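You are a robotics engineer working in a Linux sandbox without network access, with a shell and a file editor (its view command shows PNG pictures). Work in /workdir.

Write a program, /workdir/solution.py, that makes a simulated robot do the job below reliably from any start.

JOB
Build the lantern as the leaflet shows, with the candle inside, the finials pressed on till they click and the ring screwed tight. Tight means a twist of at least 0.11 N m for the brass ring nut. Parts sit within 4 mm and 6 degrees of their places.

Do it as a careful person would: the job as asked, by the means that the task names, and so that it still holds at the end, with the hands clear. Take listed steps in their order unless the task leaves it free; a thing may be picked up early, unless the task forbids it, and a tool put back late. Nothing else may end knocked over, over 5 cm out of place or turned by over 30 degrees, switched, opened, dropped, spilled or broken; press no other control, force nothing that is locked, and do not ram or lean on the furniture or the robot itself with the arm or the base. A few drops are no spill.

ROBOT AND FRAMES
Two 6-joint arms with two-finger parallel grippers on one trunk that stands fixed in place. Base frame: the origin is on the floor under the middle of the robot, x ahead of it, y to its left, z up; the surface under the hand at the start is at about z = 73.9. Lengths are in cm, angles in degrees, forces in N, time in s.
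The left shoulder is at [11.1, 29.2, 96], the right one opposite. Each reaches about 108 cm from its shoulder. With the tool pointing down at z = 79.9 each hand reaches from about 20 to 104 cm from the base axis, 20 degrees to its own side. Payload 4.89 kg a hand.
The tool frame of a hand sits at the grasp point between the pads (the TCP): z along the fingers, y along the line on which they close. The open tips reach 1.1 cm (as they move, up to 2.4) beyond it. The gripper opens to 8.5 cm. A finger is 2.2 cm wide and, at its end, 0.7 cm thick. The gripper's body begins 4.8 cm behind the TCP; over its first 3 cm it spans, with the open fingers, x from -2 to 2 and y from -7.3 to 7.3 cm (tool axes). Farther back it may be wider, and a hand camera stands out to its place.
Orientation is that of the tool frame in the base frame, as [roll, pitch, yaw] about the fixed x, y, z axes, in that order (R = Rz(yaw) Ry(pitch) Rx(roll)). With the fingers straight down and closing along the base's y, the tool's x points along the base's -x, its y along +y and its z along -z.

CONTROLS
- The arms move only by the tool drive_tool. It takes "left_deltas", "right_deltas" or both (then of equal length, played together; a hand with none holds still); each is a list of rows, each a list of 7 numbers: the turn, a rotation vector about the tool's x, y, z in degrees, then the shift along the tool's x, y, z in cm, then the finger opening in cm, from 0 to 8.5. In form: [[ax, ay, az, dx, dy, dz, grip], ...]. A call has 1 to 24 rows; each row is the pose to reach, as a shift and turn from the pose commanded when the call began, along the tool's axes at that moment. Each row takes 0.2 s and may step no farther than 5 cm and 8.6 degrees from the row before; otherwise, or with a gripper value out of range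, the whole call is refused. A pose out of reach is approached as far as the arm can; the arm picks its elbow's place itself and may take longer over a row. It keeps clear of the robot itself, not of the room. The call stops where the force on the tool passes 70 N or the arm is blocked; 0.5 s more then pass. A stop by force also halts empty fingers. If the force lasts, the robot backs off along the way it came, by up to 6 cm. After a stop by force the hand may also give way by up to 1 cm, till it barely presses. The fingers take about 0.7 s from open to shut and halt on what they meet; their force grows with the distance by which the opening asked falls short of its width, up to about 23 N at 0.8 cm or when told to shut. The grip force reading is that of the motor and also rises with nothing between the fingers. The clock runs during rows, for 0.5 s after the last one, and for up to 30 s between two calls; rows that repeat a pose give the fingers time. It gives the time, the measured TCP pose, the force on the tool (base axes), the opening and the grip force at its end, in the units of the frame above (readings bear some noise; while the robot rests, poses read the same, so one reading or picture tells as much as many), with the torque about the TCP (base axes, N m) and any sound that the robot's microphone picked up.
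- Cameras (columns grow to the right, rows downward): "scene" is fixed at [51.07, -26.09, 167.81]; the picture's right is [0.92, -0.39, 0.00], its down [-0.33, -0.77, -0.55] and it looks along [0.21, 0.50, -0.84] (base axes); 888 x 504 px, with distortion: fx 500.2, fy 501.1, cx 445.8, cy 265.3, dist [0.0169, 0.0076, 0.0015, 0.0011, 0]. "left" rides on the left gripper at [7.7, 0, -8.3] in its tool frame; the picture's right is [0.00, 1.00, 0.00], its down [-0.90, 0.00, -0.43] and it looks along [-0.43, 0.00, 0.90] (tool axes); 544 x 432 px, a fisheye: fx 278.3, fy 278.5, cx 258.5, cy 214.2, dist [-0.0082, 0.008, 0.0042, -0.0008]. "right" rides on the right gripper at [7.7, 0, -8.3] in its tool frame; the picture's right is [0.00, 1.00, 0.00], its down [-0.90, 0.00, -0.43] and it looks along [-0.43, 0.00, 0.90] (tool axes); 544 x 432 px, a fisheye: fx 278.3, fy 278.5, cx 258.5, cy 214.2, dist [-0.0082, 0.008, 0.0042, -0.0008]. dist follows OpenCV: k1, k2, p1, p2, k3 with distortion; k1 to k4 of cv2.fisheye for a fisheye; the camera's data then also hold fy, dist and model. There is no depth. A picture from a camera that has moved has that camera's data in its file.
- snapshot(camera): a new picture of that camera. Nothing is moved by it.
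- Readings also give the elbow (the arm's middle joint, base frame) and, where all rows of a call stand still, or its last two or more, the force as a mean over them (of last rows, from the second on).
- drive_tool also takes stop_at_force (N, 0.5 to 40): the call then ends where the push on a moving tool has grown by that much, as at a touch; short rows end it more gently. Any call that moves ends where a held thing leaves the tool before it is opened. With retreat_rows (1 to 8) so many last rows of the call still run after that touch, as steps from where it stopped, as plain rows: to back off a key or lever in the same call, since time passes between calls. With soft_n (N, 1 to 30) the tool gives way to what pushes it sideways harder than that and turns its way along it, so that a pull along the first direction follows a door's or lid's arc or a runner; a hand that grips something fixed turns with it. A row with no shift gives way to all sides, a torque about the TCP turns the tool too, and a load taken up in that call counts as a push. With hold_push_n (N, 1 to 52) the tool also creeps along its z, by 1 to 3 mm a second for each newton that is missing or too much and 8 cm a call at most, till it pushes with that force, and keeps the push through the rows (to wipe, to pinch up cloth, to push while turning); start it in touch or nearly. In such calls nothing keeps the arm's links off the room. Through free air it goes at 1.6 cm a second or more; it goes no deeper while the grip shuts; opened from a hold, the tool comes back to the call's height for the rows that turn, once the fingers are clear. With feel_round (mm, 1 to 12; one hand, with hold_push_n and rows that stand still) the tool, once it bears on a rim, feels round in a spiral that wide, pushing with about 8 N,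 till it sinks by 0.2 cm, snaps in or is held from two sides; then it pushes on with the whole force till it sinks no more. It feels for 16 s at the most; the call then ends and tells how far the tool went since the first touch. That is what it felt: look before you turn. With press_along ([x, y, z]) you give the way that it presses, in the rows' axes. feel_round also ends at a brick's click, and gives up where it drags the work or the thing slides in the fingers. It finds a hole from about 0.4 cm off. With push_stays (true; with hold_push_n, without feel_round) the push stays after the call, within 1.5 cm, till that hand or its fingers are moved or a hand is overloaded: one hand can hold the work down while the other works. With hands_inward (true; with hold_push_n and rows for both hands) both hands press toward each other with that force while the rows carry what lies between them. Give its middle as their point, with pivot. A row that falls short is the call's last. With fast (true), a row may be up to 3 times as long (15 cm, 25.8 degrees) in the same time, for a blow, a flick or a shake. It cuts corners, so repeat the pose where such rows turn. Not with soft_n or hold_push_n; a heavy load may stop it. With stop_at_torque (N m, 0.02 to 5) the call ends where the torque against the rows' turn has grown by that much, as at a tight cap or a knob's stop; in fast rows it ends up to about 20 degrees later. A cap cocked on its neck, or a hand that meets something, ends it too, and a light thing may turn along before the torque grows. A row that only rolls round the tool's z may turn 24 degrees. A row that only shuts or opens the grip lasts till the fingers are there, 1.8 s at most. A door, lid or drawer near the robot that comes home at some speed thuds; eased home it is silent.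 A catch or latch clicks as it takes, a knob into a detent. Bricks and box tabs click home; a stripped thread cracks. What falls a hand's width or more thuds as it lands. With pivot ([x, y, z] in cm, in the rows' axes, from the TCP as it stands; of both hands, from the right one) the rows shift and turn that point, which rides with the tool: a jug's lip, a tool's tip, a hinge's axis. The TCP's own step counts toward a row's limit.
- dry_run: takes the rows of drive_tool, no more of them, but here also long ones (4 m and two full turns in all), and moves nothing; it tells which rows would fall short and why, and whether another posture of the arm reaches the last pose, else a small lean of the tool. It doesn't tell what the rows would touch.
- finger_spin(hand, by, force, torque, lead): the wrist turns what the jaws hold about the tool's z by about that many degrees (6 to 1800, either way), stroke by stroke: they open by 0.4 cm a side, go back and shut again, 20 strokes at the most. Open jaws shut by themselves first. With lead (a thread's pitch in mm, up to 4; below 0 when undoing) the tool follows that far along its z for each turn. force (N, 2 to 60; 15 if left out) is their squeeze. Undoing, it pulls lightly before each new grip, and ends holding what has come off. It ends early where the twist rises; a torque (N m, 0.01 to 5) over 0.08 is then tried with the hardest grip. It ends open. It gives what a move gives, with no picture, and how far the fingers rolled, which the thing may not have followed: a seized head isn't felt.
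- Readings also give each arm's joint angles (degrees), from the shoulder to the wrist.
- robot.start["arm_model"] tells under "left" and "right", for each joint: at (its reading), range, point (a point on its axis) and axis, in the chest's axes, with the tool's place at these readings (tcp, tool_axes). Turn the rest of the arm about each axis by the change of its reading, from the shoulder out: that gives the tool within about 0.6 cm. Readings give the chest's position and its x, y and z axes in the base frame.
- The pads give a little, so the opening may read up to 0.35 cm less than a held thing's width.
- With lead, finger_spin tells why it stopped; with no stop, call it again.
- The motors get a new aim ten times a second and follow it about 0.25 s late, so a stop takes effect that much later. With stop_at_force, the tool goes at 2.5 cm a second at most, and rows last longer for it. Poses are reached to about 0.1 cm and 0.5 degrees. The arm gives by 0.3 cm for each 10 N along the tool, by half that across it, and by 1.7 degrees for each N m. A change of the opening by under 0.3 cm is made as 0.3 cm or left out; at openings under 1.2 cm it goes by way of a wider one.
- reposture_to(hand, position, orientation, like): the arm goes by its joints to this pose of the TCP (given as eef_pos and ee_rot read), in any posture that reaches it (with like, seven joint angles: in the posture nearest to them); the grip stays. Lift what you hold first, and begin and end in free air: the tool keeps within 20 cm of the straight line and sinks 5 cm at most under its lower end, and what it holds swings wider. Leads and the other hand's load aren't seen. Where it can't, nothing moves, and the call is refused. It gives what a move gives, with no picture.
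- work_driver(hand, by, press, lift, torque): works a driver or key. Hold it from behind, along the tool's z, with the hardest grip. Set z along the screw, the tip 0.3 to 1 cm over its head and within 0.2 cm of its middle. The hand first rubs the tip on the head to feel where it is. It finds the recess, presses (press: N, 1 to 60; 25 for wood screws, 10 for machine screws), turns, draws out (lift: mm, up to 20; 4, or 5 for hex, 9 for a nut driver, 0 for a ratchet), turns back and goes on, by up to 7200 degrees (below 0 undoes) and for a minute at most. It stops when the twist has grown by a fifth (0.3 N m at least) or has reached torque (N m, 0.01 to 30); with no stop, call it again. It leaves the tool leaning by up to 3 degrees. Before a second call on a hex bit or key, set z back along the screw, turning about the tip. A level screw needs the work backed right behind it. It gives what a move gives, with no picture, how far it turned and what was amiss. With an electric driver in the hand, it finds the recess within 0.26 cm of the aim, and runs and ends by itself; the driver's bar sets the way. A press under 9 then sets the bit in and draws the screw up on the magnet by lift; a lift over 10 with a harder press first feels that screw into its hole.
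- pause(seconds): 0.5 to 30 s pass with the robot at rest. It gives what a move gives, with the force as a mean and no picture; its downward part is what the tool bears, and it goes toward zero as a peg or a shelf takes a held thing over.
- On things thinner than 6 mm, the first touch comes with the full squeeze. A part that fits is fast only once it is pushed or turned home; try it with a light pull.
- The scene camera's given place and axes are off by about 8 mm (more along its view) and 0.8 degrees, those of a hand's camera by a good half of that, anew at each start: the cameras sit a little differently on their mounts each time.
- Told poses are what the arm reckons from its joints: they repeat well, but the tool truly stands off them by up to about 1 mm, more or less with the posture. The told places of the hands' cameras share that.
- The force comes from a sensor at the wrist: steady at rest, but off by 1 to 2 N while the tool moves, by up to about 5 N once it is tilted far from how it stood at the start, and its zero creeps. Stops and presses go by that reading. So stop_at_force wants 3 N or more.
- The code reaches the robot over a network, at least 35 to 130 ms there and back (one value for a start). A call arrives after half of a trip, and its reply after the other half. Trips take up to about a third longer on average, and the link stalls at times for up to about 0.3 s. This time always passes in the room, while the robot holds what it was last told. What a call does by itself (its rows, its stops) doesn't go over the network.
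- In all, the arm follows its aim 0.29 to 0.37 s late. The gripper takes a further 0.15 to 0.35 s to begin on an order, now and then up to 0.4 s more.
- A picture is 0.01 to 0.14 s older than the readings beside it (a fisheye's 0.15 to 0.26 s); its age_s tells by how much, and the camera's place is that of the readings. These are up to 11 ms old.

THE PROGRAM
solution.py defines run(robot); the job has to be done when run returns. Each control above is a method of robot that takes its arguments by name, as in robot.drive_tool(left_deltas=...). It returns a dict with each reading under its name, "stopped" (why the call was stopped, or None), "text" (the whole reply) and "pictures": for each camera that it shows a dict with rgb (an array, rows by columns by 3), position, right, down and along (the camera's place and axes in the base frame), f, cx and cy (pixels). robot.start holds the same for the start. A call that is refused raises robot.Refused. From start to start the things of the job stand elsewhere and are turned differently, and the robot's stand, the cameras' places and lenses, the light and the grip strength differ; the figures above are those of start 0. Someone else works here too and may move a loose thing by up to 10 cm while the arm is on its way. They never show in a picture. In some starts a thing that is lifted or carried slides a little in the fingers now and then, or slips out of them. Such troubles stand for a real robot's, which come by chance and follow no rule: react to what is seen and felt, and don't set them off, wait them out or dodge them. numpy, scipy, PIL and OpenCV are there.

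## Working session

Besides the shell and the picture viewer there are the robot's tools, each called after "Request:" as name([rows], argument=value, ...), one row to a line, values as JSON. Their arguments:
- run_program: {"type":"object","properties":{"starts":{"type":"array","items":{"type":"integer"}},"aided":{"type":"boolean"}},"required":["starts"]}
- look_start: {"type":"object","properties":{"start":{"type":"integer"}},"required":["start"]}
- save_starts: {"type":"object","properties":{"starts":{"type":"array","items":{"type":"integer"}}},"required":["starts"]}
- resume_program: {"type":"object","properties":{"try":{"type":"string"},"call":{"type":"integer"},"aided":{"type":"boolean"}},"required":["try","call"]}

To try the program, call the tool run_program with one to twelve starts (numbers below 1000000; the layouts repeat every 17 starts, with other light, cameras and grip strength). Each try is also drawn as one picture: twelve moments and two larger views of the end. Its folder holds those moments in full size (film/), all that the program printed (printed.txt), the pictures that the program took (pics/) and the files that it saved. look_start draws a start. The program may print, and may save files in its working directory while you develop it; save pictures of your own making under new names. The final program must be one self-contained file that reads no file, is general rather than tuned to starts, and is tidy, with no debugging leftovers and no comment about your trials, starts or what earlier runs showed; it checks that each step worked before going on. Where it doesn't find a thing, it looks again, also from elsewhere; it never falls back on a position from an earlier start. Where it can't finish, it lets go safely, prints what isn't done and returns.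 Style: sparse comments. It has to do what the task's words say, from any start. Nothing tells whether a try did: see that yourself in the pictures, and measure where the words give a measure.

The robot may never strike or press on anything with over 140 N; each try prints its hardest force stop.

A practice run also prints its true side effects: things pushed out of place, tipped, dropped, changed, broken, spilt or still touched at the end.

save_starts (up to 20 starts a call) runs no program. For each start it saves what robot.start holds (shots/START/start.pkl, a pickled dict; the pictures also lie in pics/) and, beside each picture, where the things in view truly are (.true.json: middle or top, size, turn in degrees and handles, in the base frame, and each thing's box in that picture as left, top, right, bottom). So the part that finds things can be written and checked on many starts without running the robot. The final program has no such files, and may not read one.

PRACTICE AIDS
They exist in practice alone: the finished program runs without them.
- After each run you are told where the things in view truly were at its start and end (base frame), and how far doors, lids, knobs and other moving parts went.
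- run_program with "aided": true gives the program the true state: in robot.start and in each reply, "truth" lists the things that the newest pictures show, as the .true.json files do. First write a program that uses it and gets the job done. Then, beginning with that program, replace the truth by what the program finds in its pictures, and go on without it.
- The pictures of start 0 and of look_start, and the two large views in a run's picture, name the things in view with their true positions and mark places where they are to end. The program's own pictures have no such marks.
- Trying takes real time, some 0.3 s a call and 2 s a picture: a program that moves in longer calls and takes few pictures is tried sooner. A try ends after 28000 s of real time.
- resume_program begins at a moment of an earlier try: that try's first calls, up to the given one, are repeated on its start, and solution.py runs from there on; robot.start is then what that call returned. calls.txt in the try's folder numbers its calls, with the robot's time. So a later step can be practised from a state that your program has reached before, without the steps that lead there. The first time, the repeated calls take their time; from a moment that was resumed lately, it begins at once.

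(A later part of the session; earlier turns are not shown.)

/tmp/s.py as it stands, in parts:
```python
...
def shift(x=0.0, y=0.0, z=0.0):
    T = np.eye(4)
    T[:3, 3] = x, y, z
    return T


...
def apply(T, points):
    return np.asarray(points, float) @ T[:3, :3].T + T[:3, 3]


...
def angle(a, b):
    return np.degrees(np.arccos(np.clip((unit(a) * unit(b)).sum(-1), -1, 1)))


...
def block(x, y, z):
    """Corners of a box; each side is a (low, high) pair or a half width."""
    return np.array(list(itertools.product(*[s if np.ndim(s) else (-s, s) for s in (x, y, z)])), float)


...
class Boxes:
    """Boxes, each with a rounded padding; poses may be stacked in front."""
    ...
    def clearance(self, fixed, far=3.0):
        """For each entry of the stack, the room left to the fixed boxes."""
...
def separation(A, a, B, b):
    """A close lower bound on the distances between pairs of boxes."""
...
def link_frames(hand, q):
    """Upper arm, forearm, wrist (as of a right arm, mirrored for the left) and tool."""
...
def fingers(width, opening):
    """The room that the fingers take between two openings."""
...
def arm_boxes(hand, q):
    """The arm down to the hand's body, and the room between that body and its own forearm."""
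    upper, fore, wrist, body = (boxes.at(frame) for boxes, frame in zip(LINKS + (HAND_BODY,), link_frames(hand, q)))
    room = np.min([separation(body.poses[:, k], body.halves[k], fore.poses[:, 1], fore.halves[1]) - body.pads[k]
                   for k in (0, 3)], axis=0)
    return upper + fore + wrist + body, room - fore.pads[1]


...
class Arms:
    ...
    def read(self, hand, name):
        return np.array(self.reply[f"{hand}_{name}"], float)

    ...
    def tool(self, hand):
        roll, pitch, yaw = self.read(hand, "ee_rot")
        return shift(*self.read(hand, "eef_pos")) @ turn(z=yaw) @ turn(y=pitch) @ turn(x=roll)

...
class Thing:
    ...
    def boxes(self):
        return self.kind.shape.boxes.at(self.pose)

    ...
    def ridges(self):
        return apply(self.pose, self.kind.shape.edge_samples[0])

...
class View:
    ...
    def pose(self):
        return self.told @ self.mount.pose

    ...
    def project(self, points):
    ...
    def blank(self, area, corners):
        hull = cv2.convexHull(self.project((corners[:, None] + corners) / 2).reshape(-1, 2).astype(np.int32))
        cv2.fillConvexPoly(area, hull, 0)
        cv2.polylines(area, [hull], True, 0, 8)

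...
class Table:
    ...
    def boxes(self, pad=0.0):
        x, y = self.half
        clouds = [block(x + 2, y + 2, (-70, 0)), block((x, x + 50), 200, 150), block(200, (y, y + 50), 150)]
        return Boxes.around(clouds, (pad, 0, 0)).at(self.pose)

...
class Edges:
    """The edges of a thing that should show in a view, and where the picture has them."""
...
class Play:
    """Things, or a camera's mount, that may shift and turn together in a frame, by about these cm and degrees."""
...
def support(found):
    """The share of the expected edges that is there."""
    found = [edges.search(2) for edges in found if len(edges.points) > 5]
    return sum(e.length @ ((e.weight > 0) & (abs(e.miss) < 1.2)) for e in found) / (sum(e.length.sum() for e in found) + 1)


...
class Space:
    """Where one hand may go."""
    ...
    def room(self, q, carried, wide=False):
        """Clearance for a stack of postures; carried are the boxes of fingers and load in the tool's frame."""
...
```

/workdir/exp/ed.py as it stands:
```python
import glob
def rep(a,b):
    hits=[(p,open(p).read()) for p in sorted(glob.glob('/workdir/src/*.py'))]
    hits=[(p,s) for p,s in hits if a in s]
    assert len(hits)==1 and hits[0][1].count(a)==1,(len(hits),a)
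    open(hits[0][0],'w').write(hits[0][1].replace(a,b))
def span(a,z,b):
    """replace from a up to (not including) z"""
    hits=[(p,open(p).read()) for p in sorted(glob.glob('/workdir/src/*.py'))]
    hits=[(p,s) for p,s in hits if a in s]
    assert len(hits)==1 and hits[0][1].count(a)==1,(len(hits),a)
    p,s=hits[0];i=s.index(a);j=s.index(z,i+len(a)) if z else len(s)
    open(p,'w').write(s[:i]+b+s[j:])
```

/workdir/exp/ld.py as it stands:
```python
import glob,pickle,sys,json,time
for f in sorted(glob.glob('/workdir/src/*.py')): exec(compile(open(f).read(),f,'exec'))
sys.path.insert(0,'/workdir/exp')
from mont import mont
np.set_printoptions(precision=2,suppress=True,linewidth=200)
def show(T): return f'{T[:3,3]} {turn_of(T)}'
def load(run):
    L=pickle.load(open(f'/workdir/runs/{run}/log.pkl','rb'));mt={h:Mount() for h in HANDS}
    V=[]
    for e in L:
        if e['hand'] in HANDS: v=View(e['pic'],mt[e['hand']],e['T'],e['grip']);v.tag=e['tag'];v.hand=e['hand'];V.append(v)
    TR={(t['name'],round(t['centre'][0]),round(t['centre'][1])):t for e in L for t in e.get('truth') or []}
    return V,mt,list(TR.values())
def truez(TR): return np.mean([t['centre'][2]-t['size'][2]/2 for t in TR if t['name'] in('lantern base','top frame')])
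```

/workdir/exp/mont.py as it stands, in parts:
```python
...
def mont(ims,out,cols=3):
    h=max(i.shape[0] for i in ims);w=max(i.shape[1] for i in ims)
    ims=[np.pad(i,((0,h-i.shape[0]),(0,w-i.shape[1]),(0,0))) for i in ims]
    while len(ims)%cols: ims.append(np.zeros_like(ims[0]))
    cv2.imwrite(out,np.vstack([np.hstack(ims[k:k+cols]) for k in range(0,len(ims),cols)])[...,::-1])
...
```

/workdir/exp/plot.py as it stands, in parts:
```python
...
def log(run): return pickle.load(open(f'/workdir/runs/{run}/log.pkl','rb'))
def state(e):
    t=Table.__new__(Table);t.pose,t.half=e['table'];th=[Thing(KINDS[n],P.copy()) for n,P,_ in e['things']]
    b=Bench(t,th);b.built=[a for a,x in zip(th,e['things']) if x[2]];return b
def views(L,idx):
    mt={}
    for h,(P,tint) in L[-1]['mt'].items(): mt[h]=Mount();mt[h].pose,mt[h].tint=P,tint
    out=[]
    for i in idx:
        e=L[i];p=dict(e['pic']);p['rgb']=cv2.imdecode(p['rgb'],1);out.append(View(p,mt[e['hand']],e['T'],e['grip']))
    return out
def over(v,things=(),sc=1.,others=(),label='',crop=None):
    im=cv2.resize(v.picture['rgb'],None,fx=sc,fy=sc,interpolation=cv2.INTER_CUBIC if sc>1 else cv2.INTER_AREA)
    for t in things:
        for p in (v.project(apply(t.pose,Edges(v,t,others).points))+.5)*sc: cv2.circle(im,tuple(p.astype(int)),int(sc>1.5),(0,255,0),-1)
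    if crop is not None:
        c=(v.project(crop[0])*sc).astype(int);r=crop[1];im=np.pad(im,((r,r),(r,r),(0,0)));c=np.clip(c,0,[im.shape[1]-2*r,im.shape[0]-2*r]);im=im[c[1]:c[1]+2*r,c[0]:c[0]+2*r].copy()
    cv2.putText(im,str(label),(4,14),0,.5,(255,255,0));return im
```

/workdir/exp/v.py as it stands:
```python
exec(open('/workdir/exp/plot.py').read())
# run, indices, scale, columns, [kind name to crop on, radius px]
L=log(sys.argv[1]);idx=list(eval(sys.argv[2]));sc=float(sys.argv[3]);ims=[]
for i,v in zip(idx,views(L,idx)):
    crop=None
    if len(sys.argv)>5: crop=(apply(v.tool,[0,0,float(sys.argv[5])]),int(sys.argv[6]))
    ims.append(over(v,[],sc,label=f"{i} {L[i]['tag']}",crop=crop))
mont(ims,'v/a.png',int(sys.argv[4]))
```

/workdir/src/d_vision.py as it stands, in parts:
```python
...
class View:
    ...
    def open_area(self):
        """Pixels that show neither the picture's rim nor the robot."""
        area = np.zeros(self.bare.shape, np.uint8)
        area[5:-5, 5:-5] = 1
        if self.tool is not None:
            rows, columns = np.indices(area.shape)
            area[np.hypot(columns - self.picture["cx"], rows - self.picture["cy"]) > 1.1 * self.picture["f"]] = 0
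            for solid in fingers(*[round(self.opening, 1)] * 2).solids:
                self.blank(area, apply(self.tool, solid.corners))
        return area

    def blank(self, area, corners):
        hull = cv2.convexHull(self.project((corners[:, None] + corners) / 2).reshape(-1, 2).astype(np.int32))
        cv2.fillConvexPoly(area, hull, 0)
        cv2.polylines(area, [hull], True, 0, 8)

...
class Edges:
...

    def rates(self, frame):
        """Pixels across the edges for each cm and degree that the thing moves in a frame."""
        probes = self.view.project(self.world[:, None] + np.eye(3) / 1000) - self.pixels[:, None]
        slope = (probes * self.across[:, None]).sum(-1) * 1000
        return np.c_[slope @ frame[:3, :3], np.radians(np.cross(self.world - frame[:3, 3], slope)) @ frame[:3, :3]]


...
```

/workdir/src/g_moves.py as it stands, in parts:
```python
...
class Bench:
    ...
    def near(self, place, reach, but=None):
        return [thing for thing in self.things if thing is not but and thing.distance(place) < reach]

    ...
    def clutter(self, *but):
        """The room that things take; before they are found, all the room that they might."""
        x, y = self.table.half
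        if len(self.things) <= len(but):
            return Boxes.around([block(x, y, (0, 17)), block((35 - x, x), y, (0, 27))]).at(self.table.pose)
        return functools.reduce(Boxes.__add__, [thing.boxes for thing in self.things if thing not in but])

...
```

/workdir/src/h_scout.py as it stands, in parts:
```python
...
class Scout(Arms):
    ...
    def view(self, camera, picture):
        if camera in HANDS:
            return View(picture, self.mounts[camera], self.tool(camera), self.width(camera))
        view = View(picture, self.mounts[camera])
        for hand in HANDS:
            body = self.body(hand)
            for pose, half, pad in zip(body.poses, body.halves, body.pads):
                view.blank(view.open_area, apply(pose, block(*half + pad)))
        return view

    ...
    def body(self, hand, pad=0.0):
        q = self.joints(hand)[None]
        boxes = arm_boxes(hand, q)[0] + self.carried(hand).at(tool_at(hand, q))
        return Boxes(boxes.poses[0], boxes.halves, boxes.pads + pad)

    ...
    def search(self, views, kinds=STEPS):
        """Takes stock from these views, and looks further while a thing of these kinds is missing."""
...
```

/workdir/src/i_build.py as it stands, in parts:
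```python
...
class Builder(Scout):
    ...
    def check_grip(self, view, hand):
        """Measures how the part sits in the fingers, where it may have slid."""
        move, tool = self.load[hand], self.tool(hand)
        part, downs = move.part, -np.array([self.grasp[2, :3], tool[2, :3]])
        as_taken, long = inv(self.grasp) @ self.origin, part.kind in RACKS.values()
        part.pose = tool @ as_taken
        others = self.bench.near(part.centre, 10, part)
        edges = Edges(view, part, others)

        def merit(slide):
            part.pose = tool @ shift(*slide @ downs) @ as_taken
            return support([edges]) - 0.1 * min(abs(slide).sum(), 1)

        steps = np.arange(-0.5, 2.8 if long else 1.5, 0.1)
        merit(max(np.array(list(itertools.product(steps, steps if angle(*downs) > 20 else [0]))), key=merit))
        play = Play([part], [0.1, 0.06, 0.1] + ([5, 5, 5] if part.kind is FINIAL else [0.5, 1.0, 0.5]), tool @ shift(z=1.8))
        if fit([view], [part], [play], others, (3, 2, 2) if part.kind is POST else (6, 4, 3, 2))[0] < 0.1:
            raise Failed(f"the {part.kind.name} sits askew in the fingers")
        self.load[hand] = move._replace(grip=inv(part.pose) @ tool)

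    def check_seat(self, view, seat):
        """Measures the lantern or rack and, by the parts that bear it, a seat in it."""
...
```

```bash
cd /workdir && cat > /tmp/a.py <<'E'
exec(open('/workdir/exp/plot.py').read())
q=np.array([[34.9, 59.2, 76.3, 154.5, 153.0, -111.0+d] for d in (0,-10,-20,10,20,60,100,150,160,170)])
B,own=arm_boxes('left',q);print(own)
fr=link_frames('left',q);up,fore,wr,body=(b.at(f) for b,f in zip(LINKS+(HAND_BODY,),fr))
for k in range(4): print(k,separation(body.poses[:,k],body.halves[k],fore.poses[:,1],fore.halves[1])-body.pads[k]-fore.pads[1])
F=fingers(4.4,4.4).boxes.at(fr[3]);print(np.min([separation(F.poses[:,k],F.halves[k],fore.poses[:,1],fore.halves[1])-fore.pads[1] for k in range(len(F.halves))],0))
print([f[0][:3,3] for f in fr],fr[3][0])
L=log('036_start22');b=state(L[126]);print(Space('left',b.table,b.clutter(*b.all(RING))).room(q,fingers(4.4,4.4).boxes))
print(arm_boxes('left',q)[0].clearance((lambda x:Boxes(x.poses[0],x.halves,x.pads))(arm_boxes('right',np.array([[-14.8, -11.8, 111.8, 99.9, 90.2, 0.0]]))[0]),30.))
E
python /tmp/a.py; grep -h -A2 "^MOVE.*ring nut.*relay" runs/03[016]*/printed.txt | grep STOP | cut -c8-100
```

```text
[ 0.91  1.04  0.87  0.72  0.59 -2.42 -2.67  0.69  0.87  1.04]
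0 [0.91 1.04 0.87 0.72 0.59 0.69 0.72 0.69 0.87 1.04]
1 [4.85 4.25 3.69 5.45 6.03 8.01 8.08 5.57 4.97 4.37]
2 [ 4.87  5.41  5.93  4.32  3.5  -1.17 -1.34  4.18  4.76  5.3 ]
3 [ 5.38  6.47  7.45  4.18  2.9  -2.42 -2.67  3.93  5.14  6.25]
[ 0.07  0.18  0.02 -0.01  0.37  3.98  4.11  0.04  0.02  0.18]
[array([ 6., 42., 96.]), array([ 35.94,  21.11, 117.76]), array([58.47,  5.39, 89.8 ]), array([73.83,  4.63, 82.67])] [[ 0.3   0.72  0.63 73.83]
 [ 0.31 -0.7   0.65  4.63]
 [ 0.9   0.   -0.43 82.67]
 [ 0.    0.    0.    1.  ]]
[ 0.91  1.    0.87  0.72  0.59 -2.42 -2.67  0.69  0.87  1.  ]
[26.19 26.19 26.23 26.22 26.27 26.28 26.22 26.28 26.23 26.19]
 at_forc4 STOP d[-0.01 -0.03  1.51] z76.22 F[ 0. -0. -0.] M0.08 w2.28 
 at_forc4 STOP d[-0.02  0.04  0.26] z75.90 F[ 0. -0.  1.] M0.01 w2.27 
 at_forc4 STOP d[0.01 0.04 1.52] z75.52 F[-0.  1.  1.] M0.04 w2.27 
 at_forc4 STOP d[0.01 0.06 1.62] z75.77 F[-2. -0.  2.] M0.07 w2.27 
 at_forc4 STOP d[-0.01  0.05  1.5 ] z76.74 F[-1. -1.  2.] M0.11 w2.27 
 at_forc4 STOP d[-0.01  0.02  1.53] z76.79 F[ 0. -1.  2.] M-0.16 w2.28 
 at_forc4 STOP d[-0.03 -0.02  1.6 ] z77.10 F[-2. -1. -0.] M0.08 w2.28 
 at_forc4 STOP d[0.01 0.02 0.27] z76.81 F[-0.  1.  0.] M0.02 w2.29 
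 at_forc4 STOP d[0.07 0.05 1.59] z76.18 F[-1.  2. -0.] M-0.39 w2.29 
 at_forc4 STOP d[ 0.02 -0.    1.65] z75.55 F[ 2. -0.  2.] M-0.18 w2.29 
 at_forc4 STOP d[-0.02  0.03  1.56] z75.62 F[-3. -1. -0.] M0.35 w2.28 
 at_forc4 STOP d[-0.    0.02  1.49] z75.99 F[-0.  4. -1.] M0.28 w2.28 
 at_forc4 STOP d[0.04 0.02 1.49] z75.99 F[-0.  4. -1.] M0.31 w2.28 
 at_forc4 STOP d[ 0.01 -0.04  1.66] z76.30 F[ 4. -2. -0.] M0.55 w2.28 
 at_forc4 STOP d[-0.02 -0.03  0.31] z77.28 F[-0.  1.  1.] M0.02 w2.28 
 at_forc4 STOP d[ 0.06 -0.01  1.6 ] z76.93 F[-2. -4.  1.] M-0.57 w2.28 
 at_forc4 STOP d[ 0.   -0.07  1.63] z76.69 F[-3. -4.  2.] M-0.62 w2.28 
 at_forc4 STOP d[ 0.   -0.02  1.46] z75.88 F[-1. -2. -0.] M0.16 w2.28 
```

```bash
cd /workdir && python - <<'E'
import re
for r,key in(('036_start20','does not go in'),('036_start22',None)):
    t=open(f'/workdir/runs/{r}/printed.txt').read().split('\nMOVE ')
    for m in t:
        if (key and key in m) or (not key and 'panel' in m[:30] and m.count(' grip [')>5): print('\n'.join(l[:110] for l in m.split('\n')[:17]))
E
```

```text
t580.7 c271 panel right cost 14.7 lean 30/60 [ 81. -27.  74.]->[ 92. -26.  74.] relay
  #73  place [-0.04  0.01  0.  ] 0.4 [0.79]
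  #74  grip [-0.25  0.02  0.25][ 0.1  0.5 -0.2] [0.68]
  lantern [-0.07 -0.05 -0.02] 0.2 0.88 0.88
   c283 at_forc4 STOP d[0.01 0.06 2.36] z80.71 F[ 3.  4. -1.] M0.32 w7.44 
  #75  grip [-0.01 -0.03 -0.02][0.  0.3 0.1] [0.67]
  lantern [ 0.03 -0.02  0.06] 0.0 0.92 0.92
   c287 at_forc4 STOP d[0.03 0.03 2.29] z80.68 F[ 4.  4. -1.] M0.39 w7.44 
  #76  grip [ 0.05  0.01 -0.02][-0.  -0.3 -0.1] [0.65]
  lantern [ 0.01 -0.01 -0.07] 0.1 0.94 0.94
   c291 at_forc4 STOP d[0.03 0.   2.33] z80.69 F[3. 5. 0.] M0.29 w7.44 
  #77  grip [-0.11  0.    0.17][-0.  -0.5  0.1] [0.69]
  lantern [-0.    0.03  0.  ] 0.2 0.97 0.97
   c295 at_forc4 STOP d[-0.03  0.07  2.33] z80.69 F[ 3.  4. -0.] M0.3 w7.44 
  #78  grip [-0.02  0.02 -0.02][-0.   0.2 -0. ] [0.7]
  lantern [-0.01  0.    0.02] 0.0 0.88 0.88
   c299 at_forc4 STOP d[0.03 0.03 2.34] z80.69 F[ 3.  4. -1.] M0.31 w7.44 
t580.3 c251 panel right cost 4.2 lean 8/8 [ 94. -21.  80.]->[ 71. -16.  77.] 
  #66  place [ 0.   -0.01 -0.  ] 0.4 [0.93]
  #67  grip [0.31 0.05 2.48][-0.1 -0.2  0.2] [0.63]
  lantern [-0.03 -0.   -0.  ] 0.1 0.88 0.49
   c262 at_forc4 STOP d[-0.07 -0.08  8.9 ] z97.53 F[-0.  0.  1.] M0.02 w0.6 
   c263 at_forc7 STOP d[-0.06 -0.07  8.81] z97.44 F[ 0. -0. -0.] M0.0 w0.6 
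   c264 at_forc10 STOP d[-0.03 -0.06  8.71] z97.34 F[ 0. -0. -0.] M0.01 w0.6 
  #68  grip [-0.34 -0.02 -2.54][ 0.3  0.1 -0.1] [0.91]
  lantern [-0.15 -0.02 -0.03] 0.0 0.87 0.51
   c268 at_forc4 STOP d[-0.07 -0.85  1.13] z97.16 F[-1.  0.  0.] M0.01 w0.6 
  #69  grip [-0.01 -0.01 -0.01][-0.1  0.1 -0.1] [0.89]
  lantern [0.15 0.01 0.02] 0.2 0.88 0.4
   c272 at_forc4 STOP d[ 0.03 -0.88  1.13] z97.17 F[ 0. -1.  0.] M0.0 w0.6 
  #70  grip [0.16 0.04 1.17][ 0.  -0.1  0.1] [0.84]
  lantern [-0.01 -0.01  0.  ] 0.1 0.89 0.38
   c276 at_forc4 STOP d[-0.03 -1.6   1.47] z98.69 F[ 0.  1. -1.] M-0.01 w0.6 
  #71  grip [-0.02 -0.02 -0.3 ][ 0.   0.3 -0.1] [0.87]
```

```bash
cd /workdir && grep -B1 -A22 "FORCED panel" runs/036_start22/printed.txt | grep -v "^$" | cut -c1-110; python exp/v.py 036_start22 "66,67,68,70,74,75,76,77" 0.7 4
```

```text
  #40  place [0.02 0.   0.  ] 0.2 [0.89]
  FORCED panel [ 77. -12. 108.] c 168
Setback: forced drop.
  ident panel [ 86.5 -16.9  74.5] -0.0 0.59
  fallen panel [ 86.3 -18.   79.5] [ 0.96 -0.11 -0.25] 0.28 50
  fallen panel [ 85.4 -18.1  78.3] [ 0.1  -0.18 -0.98] -0.31 50
  ident panel [ 86.5 -16.9  74.5] -0.0 0.59
  fallen panel [ 86.5 -16.5  77.3] [ 1.   -0.09  0.01] 0.82 55
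  fallen panel [ 85.4 -18.3  79.9] [ 0.02  0.01 -1.  ] 0.34 55
SEARCHED 452.7 55 missing []
MOVE t452.7 c199 panel right cost 27.4 lean 10/10 [ 86. -17.  77.]->[77. 28. 74.] relay
  #55  place [ 0.02  0.03 -0.  ] 0.3 [0.39]
   c210 at_forc4 STOP d[ 0.02 -0.02  0.67] z76.39 F[ 0.  0. -0.] M-0.04 w7.44 
MOVE t499.3 c212 panel right cost 15.2 lean 40/50 [73. 24. 74.]->[ 94. -21.  75.] relay
  #56  place [0.21 0.21 0.  ] 0.2 [0.75]
  #57  grip [ 0.04  0.03 -0.  ][-0.   0.2  0. ] [0.73]
  lantern [0.02 0.01 0.01] 0.2 0.92 0.79
   c223 at_forc4 STOP d[0.   0.02 0.24] z79.45 F[ 0.  3. -1.] M0.1 w7.44 
MOVE t527.8 c225 panel right cost 4.1 lean 8/8 [ 94. -21.  80.]->[ 75. -12.  77.] 
  #58Setback: the panel is not where it was.
SEARCHED 546.2 63 missing []
```

View /workdir/v/a.png

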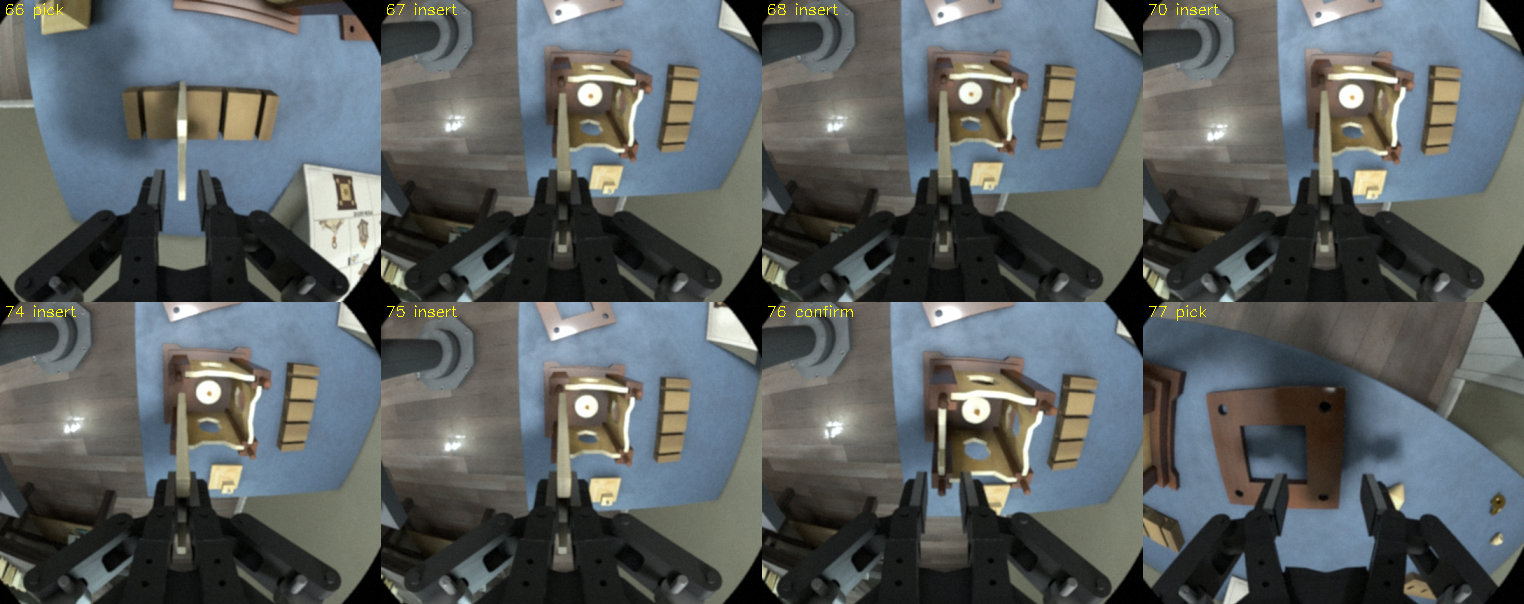

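```bash
cd /workdir && grep -A32 "^MOVE t580.3" runs/036_start22/printed.txt | tail -n 17 | cut -c1-110; cat > exp/t37.py <<'E'
exec(open('/workdir/exp/plot.py').read())
ims=[]
for item in sys.argv[1].split():
    run,idx=item.split(':');L=log(run)
    for i in eval(idx+','):
        j=i
        while L[j-1]['tag']=='insert': j-=1
        b=state(L[i]);v,=views(L,[i]);(h,(k,g)),=L[j]['load'].items();p=b.things[k];p.pose=v.tool@inv(g)
        ims.append(over(v,[p],2.2,b.near(p.centre,10,p),f'{run[9:]} {i}')[200:860,470:690])
        e=Edges(v,p,b.near(p.centre,10,p));P=p.pose;out=[]
        for s in np.arange(-.5,2.8,.1): p.pose=shift(z=-s)@P;out.append(support([e]))
        print(item,i,*(np.array(out)*100).astype(int))
mont(ims,'v/a.png',7)
E
python exp/t37.py "036_start22:67,68,70,72,75 031_start9:36,39"
```

```text
  #71  grip [-0.02 -0.02 -0.3 ][ 0.   0.3 -0.1] [0.87]
  lantern [-0.03  0.03 -0.01] 0.1 0.89 0.44
   c280 at_forc4 STOP d[ 0.04 -0.15  0.72] z97.63 F[-0. -1.  2.] M0.01 w0.6 
  #72  grip [-0.01  0.01 -0.  ][-0.  0.  0.] [0.84]
  lantern [ 0.04 -0.06 -0.02] 0.2 0.87 0.52
   c284 at_forc4 STOP d[ 0.05 -0.03  0.51] z97.39 F[-0.  0.  1.] M0.01 w0.6 
  #73  grip [-0.01 -0.01 -0.19][ 0.   0.2 -0. ] [0.85]
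  lantern [ 0.01 -0.02 -0.01] 0.1 0.89 0.53
   c288 at_forc4 STOP d[-0.03 -0.64  1.06] z97.74 F[0. 1. 2.] M0.01 w0.6 
  #74  grip [0.03 0.01 0.29][-0.  -0.3  0. ] [0.84]
  lantern [ 0.    0.02 -0.01] 0.0 0.9 0.48
   c292 at_forc4 STOP d[ 0.06 -0.59  1.87] z98.84 F[-0.  0.  0.] M0.01 w0.6 
  #75  grip [0.18 0.   1.19][-0.  -0.1 -0. ] [0.72]
  lantern [ 0.    0.01 -0.01] 0.1 0.87 0.41
  #76  seated True [0.95] [-0.03 -0.04  0.01] 0.6

MOVE t667.9 c300 top frame right cost 4.6 lean 0/0 [73.  2. 75.]->[ 75. -16.  88.] 
036_start22:67,68,70,72,75 67 31 33 31 34 39 49 36 45 41 45 36 42 38 42 35 44 44 44 37 39 42 45 43 41 43 45 50 44 43 48 55 52 46
036_start22:67,68,70,72,75 68 76 82 76 80 86 85 83 88 85 85 85 86 92 94 92 90 93 89 81 80 82 81 78 79 79 78 77 81 77 80 80 77 81
036_start22:67,68,70,72,75 70 61 59 65 61 63 62 66 65 69 65 67 69 68 71 74 70 70 68 72 74 61 65 63 58 60 58 59 64 64 58 58 59 58
036_start22:67,68,70,72,75 72 64 69 68 68 69 71 67 67 71 70 71 74 80 79 81 75 79 75 72 69 71 68 68 67 69 65 69 71 68 67 67 67 66
036_start22:67,68,70,72,75 75 64 66 64 66 67 64 67 67 65 62 60 62 67 65 68 67 67 67 66 70 68 61 63 61 58 54 54 56 57 58 54 50 52
031_start9:36,39 36 11 14 10 10 12 10 9 10 10 8 8 8 8 8 7 10 9 9 7 10 17 16 8 9 10 8 8 12 10 8 10 16 12
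031_start9:36,39 39 15 15 17 14 17 16 16 15 16 18 17 18 17 18 19 18 17 15 16 16 18 18 17 20 21 21 20 21 17 19 18 18 19
```

View /workdir/v/a.png

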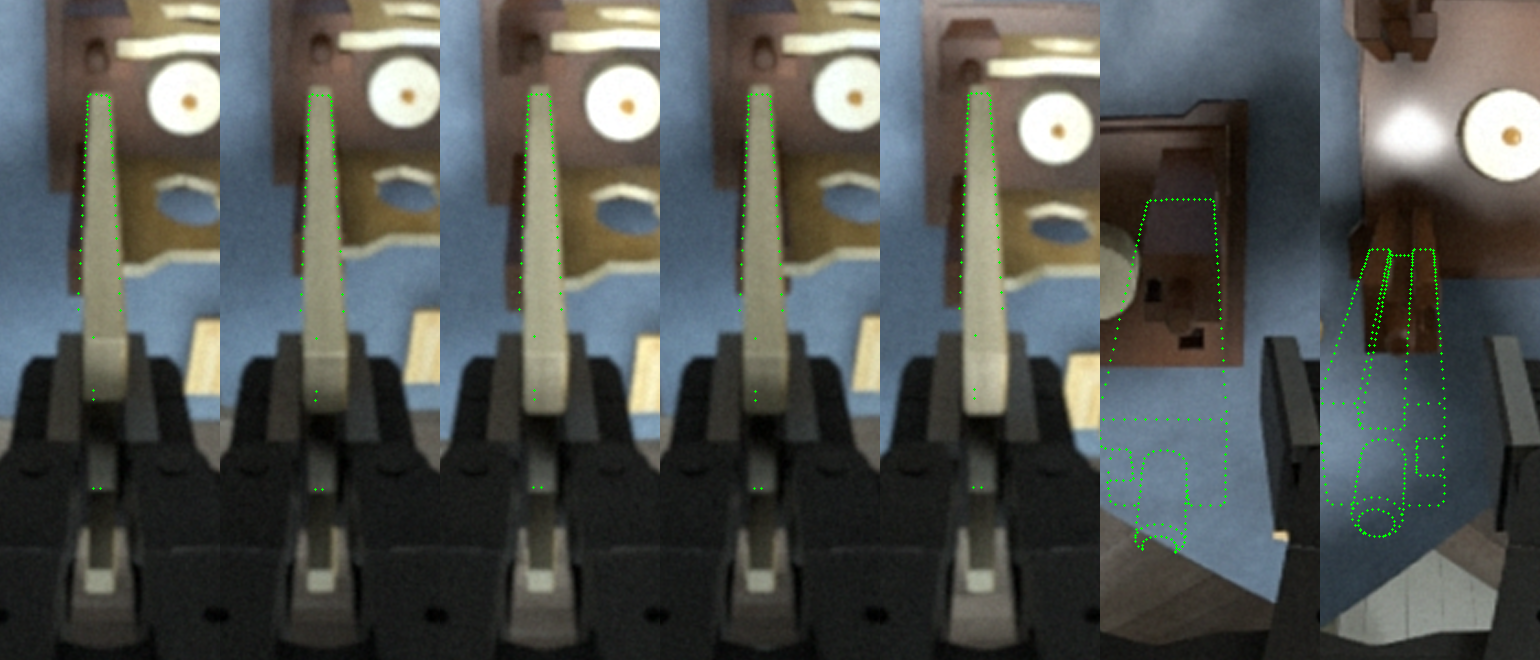

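```bash
cd /workdir && cat > exp/t38.py <<'E'
exec(open('/workdir/exp/plot.py').read())
S=[]
for d in sorted(glob.glob('runs/03[0156]_*')):
    run=d[5:]
    try: L=log(run)
    except Exception: continue
    for i,e in enumerate(L):
        if e['tag']=='insert' and e['load'] and i+1<len(L):
            j=i
            while L[j-1]['tag']=='insert': j-=1
            (h,(k,g)),=L[j]['load'].items()
            if i-j<3 and e['things'][k][0] in('panel','post') and L[j-1]['tag']=='pick': S.append((run,i,[e,L[-1]|{'pic':None}],k,g,L[j]['things'][k][1]))
pickle.dump(S,open('exp/held.pkl','wb'));print(len(S))
E
python exp/t38.py; cat > exp/t39.py <<'E'
exec(open('/workdir/exp/plot.py').read())
S=[s for s in pickle.load(open('exp/held.pkl','rb')) if s[2][0]['things'][s[3]][0]==sys.argv[1] and abs(s[2][0]['grip']-{'panel':.6,'post':2.2}[sys.argv[1]])<.2];R=[]
for run,i,L,k,g,origin in S:
    v,=views(L,[0]);s=Builder.__new__(Builder);s.bench=b=state(L[0]);h=L[0]['hand'];p=b.things[k];s.tool=lambda h:v.tool
    s.load={h:Move(0,p,h,HOLDS[p.kind][0],g)};s.origin=origin;s.grasp=origin@g
    try: s.check_grip(v,h)
    except Failed: pass
    D=shift(z=-1.8)@inv(v.tool)@p.pose@g@shift(z=1.8);R.append((run,i,v,p,D))
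z=np.array([r[4][2,3] for r in R]);print(len(z),np.sort(z).round(1))
w=int(sys.argv[2]);order=list(np.argsort(-abs(z))[:1500//w])+list(np.random.default_rng(0).permutation(len(z))[:1500//w*2]);ims=[]
for n in order:
    run,i,v,p,D=R[n];c=int(v.project(apply(v.tool,[0,0,0.]))[0]*1.5);im=over(v,[p],1.5)[170:510,c-w//2:c+w//2].copy()
    for y,t in enumerate((f'{D[2,3]:.1f}',run[1:3]+'.'+run[9:],str(i))): cv2.putText(im,t,(0,12+12*y),0,.4,(255,255,0))
    ims.append(im)
mont(ims,'v/a.png',1500//w)
E
python exp/t39.py panel 60
```

```text
268
112 [-0.5 -0.2 -0.2 -0.2 -0.2 -0.2 -0.2 -0.2 -0.1 -0.1 -0.1 -0.1 -0.1 -0.1 -0.1 -0.1 -0.1 -0.1 -0.1 -0.1 -0.1 -0.1 -0.1 -0.1 -0.1 -0.1 -0.1 -0.1 -0.1 -0.1 -0.1 -0.1 -0.1 -0.1 -0.1 -0.1 -0.1 -0.  -0.
 -0.  -0.  -0.  -0.  -0.  -0.  -0.  -0.  -0.  -0.  -0.  -0.  -0.  -0.  -0.  -0.  -0.   0.   0.   0.   0.   0.   0.   0.   0.   0.   0.   0.   0.   0.   0.   0.   0.   0.   0.   0.   0.   0.   0.
  0.   0.   0.   0.   0.   0.1  0.1  0.1  0.1  0.1  0.1  0.1  0.1  0.1  0.1  0.2  0.2  0.2  0.2  0.2  0.2  0.4  0.5  1.6  1.7  1.7  2.2  2.2  2.5  2.6  2.7  2.7  2.7  2.7]
```

View /workdir/v/a.png

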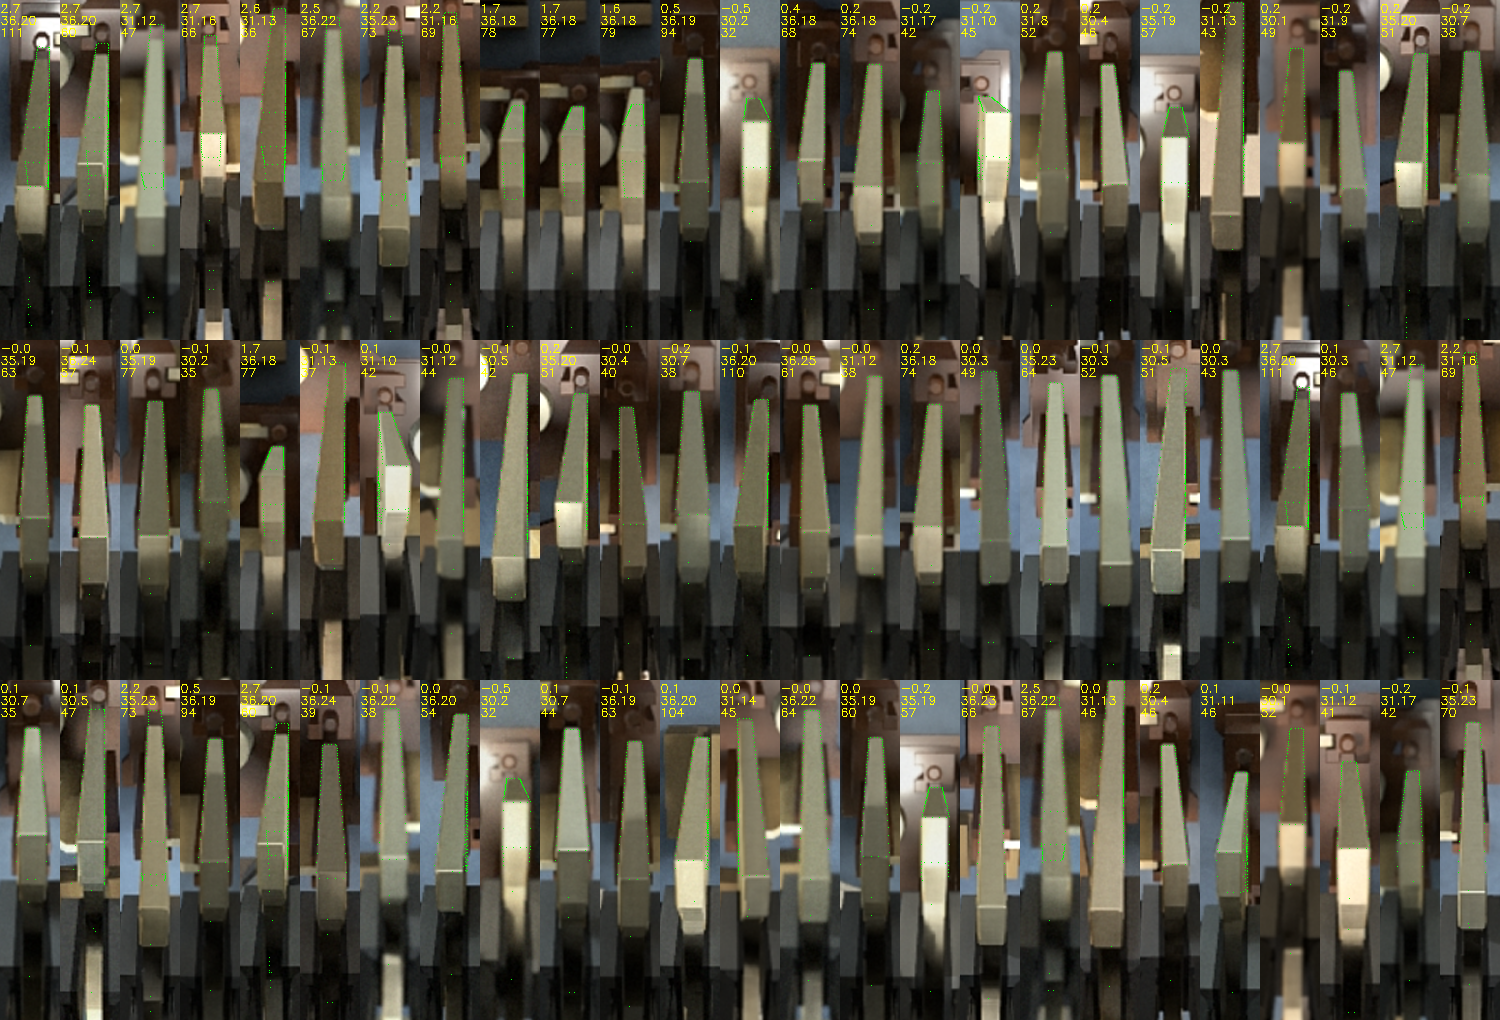

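```bash
cd /workdir && python - <<'E'
exec(open('/workdir/exp/ed.py').read())
rep('''    def blank(self, area, corners):''','''    def mark(self, area, corners, value):''')
rep('''        cv2.fillConvexPoly(area, hull, 0)
        cv2.polylines(area, [hull], True, 0, 8)''','''        cv2.fillConvexPoly(area, hull, value)
        cv2.polylines(area, [hull], True, value, 8)''')
rep("self.blank(area, apply(self.tool, solid.corners))","self.mark(area, apply(self.tool, solid.corners), 0)")
rep("view.blank(view.open_area, apply(pose, block(*half + pad)))","view.mark(view.open_area, apply(pose, block(*half + pad)), 0)")
span('''        others = self.bench.near(part.centre, 10, part)
        edges = Edges(view, part, others)''','''        play = Play([part], [0.1, 0.06''','''        others = self.bench.near(part.centre, 10, part)
        if part.kind is PANEL and len(ahead := part.ridges[apply(inv(tool), part.ridges)[:, 0] > 1.8]):
            view.mark(view.open_area, ahead[::3], 1)
            fit([view], [part], [Play([part], [0, 0.06, 0, 0.5, 0, 0.5], tool)], others, (4, 3))
        edges, centred = Edges(view, part, others), inv(tool) @ part.pose
        if long:
            edges.keep_moving(downs @ tool[:3, :3].T)

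        def merit(slide):
            part.pose = tool @ shift(*slide @ downs) @ centred
            return support([edges]) - 0.1 * min(abs(slide).sum(), 1)

        steps = np.arange(-0.5, 2.8 if long else 1.5, 0.1)
        merit(max(np.array(list(itertools.product(steps, steps if angle(*downs) > 20 else [0]))), key=merit))
''')
rep('''    def rates(self, frame):
        """Pixels across''','''    def keep_moving(self, ways):
        """Keeps the edges that tell of a shift along one of these ways."""
        telling = abs(self.search(2).rates(np.eye(4))[:, :3] @ ways.T).max(1) > 2
        self.points, self.steps = self.points[telling], self.steps[telling]

    def rates(self, frame):
        """Pixels across''')
E
python exp/t39.py panel 60
```

```text
112 [-0.4 -0.4 -0.3 -0.3 -0.3 -0.3 -0.2 -0.2 -0.2 -0.2 -0.2 -0.2 -0.2 -0.2 -0.2 -0.2 -0.2 -0.2 -0.2 -0.2 -0.1 -0.1 -0.1 -0.1 -0.1 -0.1 -0.1 -0.1 -0.1 -0.1 -0.1 -0.1 -0.1 -0.1 -0.1 -0.1 -0.1 -0.1 -0.1
 -0.1 -0.1 -0.1 -0.1 -0.1 -0.1 -0.1 -0.1 -0.1 -0.  -0.  -0.  -0.  -0.  -0.  -0.  -0.  -0.  -0.  -0.  -0.  -0.  -0.  -0.   0.   0.   0.   0.   0.   0.   0.   0.   0.   0.   0.   0.   0.   0.   0.
  0.   0.   0.   0.   0.   0.   0.   0.   0.   0.   0.   0.   0.   0.1  0.1  0.1  0.1  0.1  0.1  0.1  0.1  0.1  0.1  0.2  0.2  0.3  0.3  0.4  0.4  0.5  0.8  1.5  1.5  1.6]
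```

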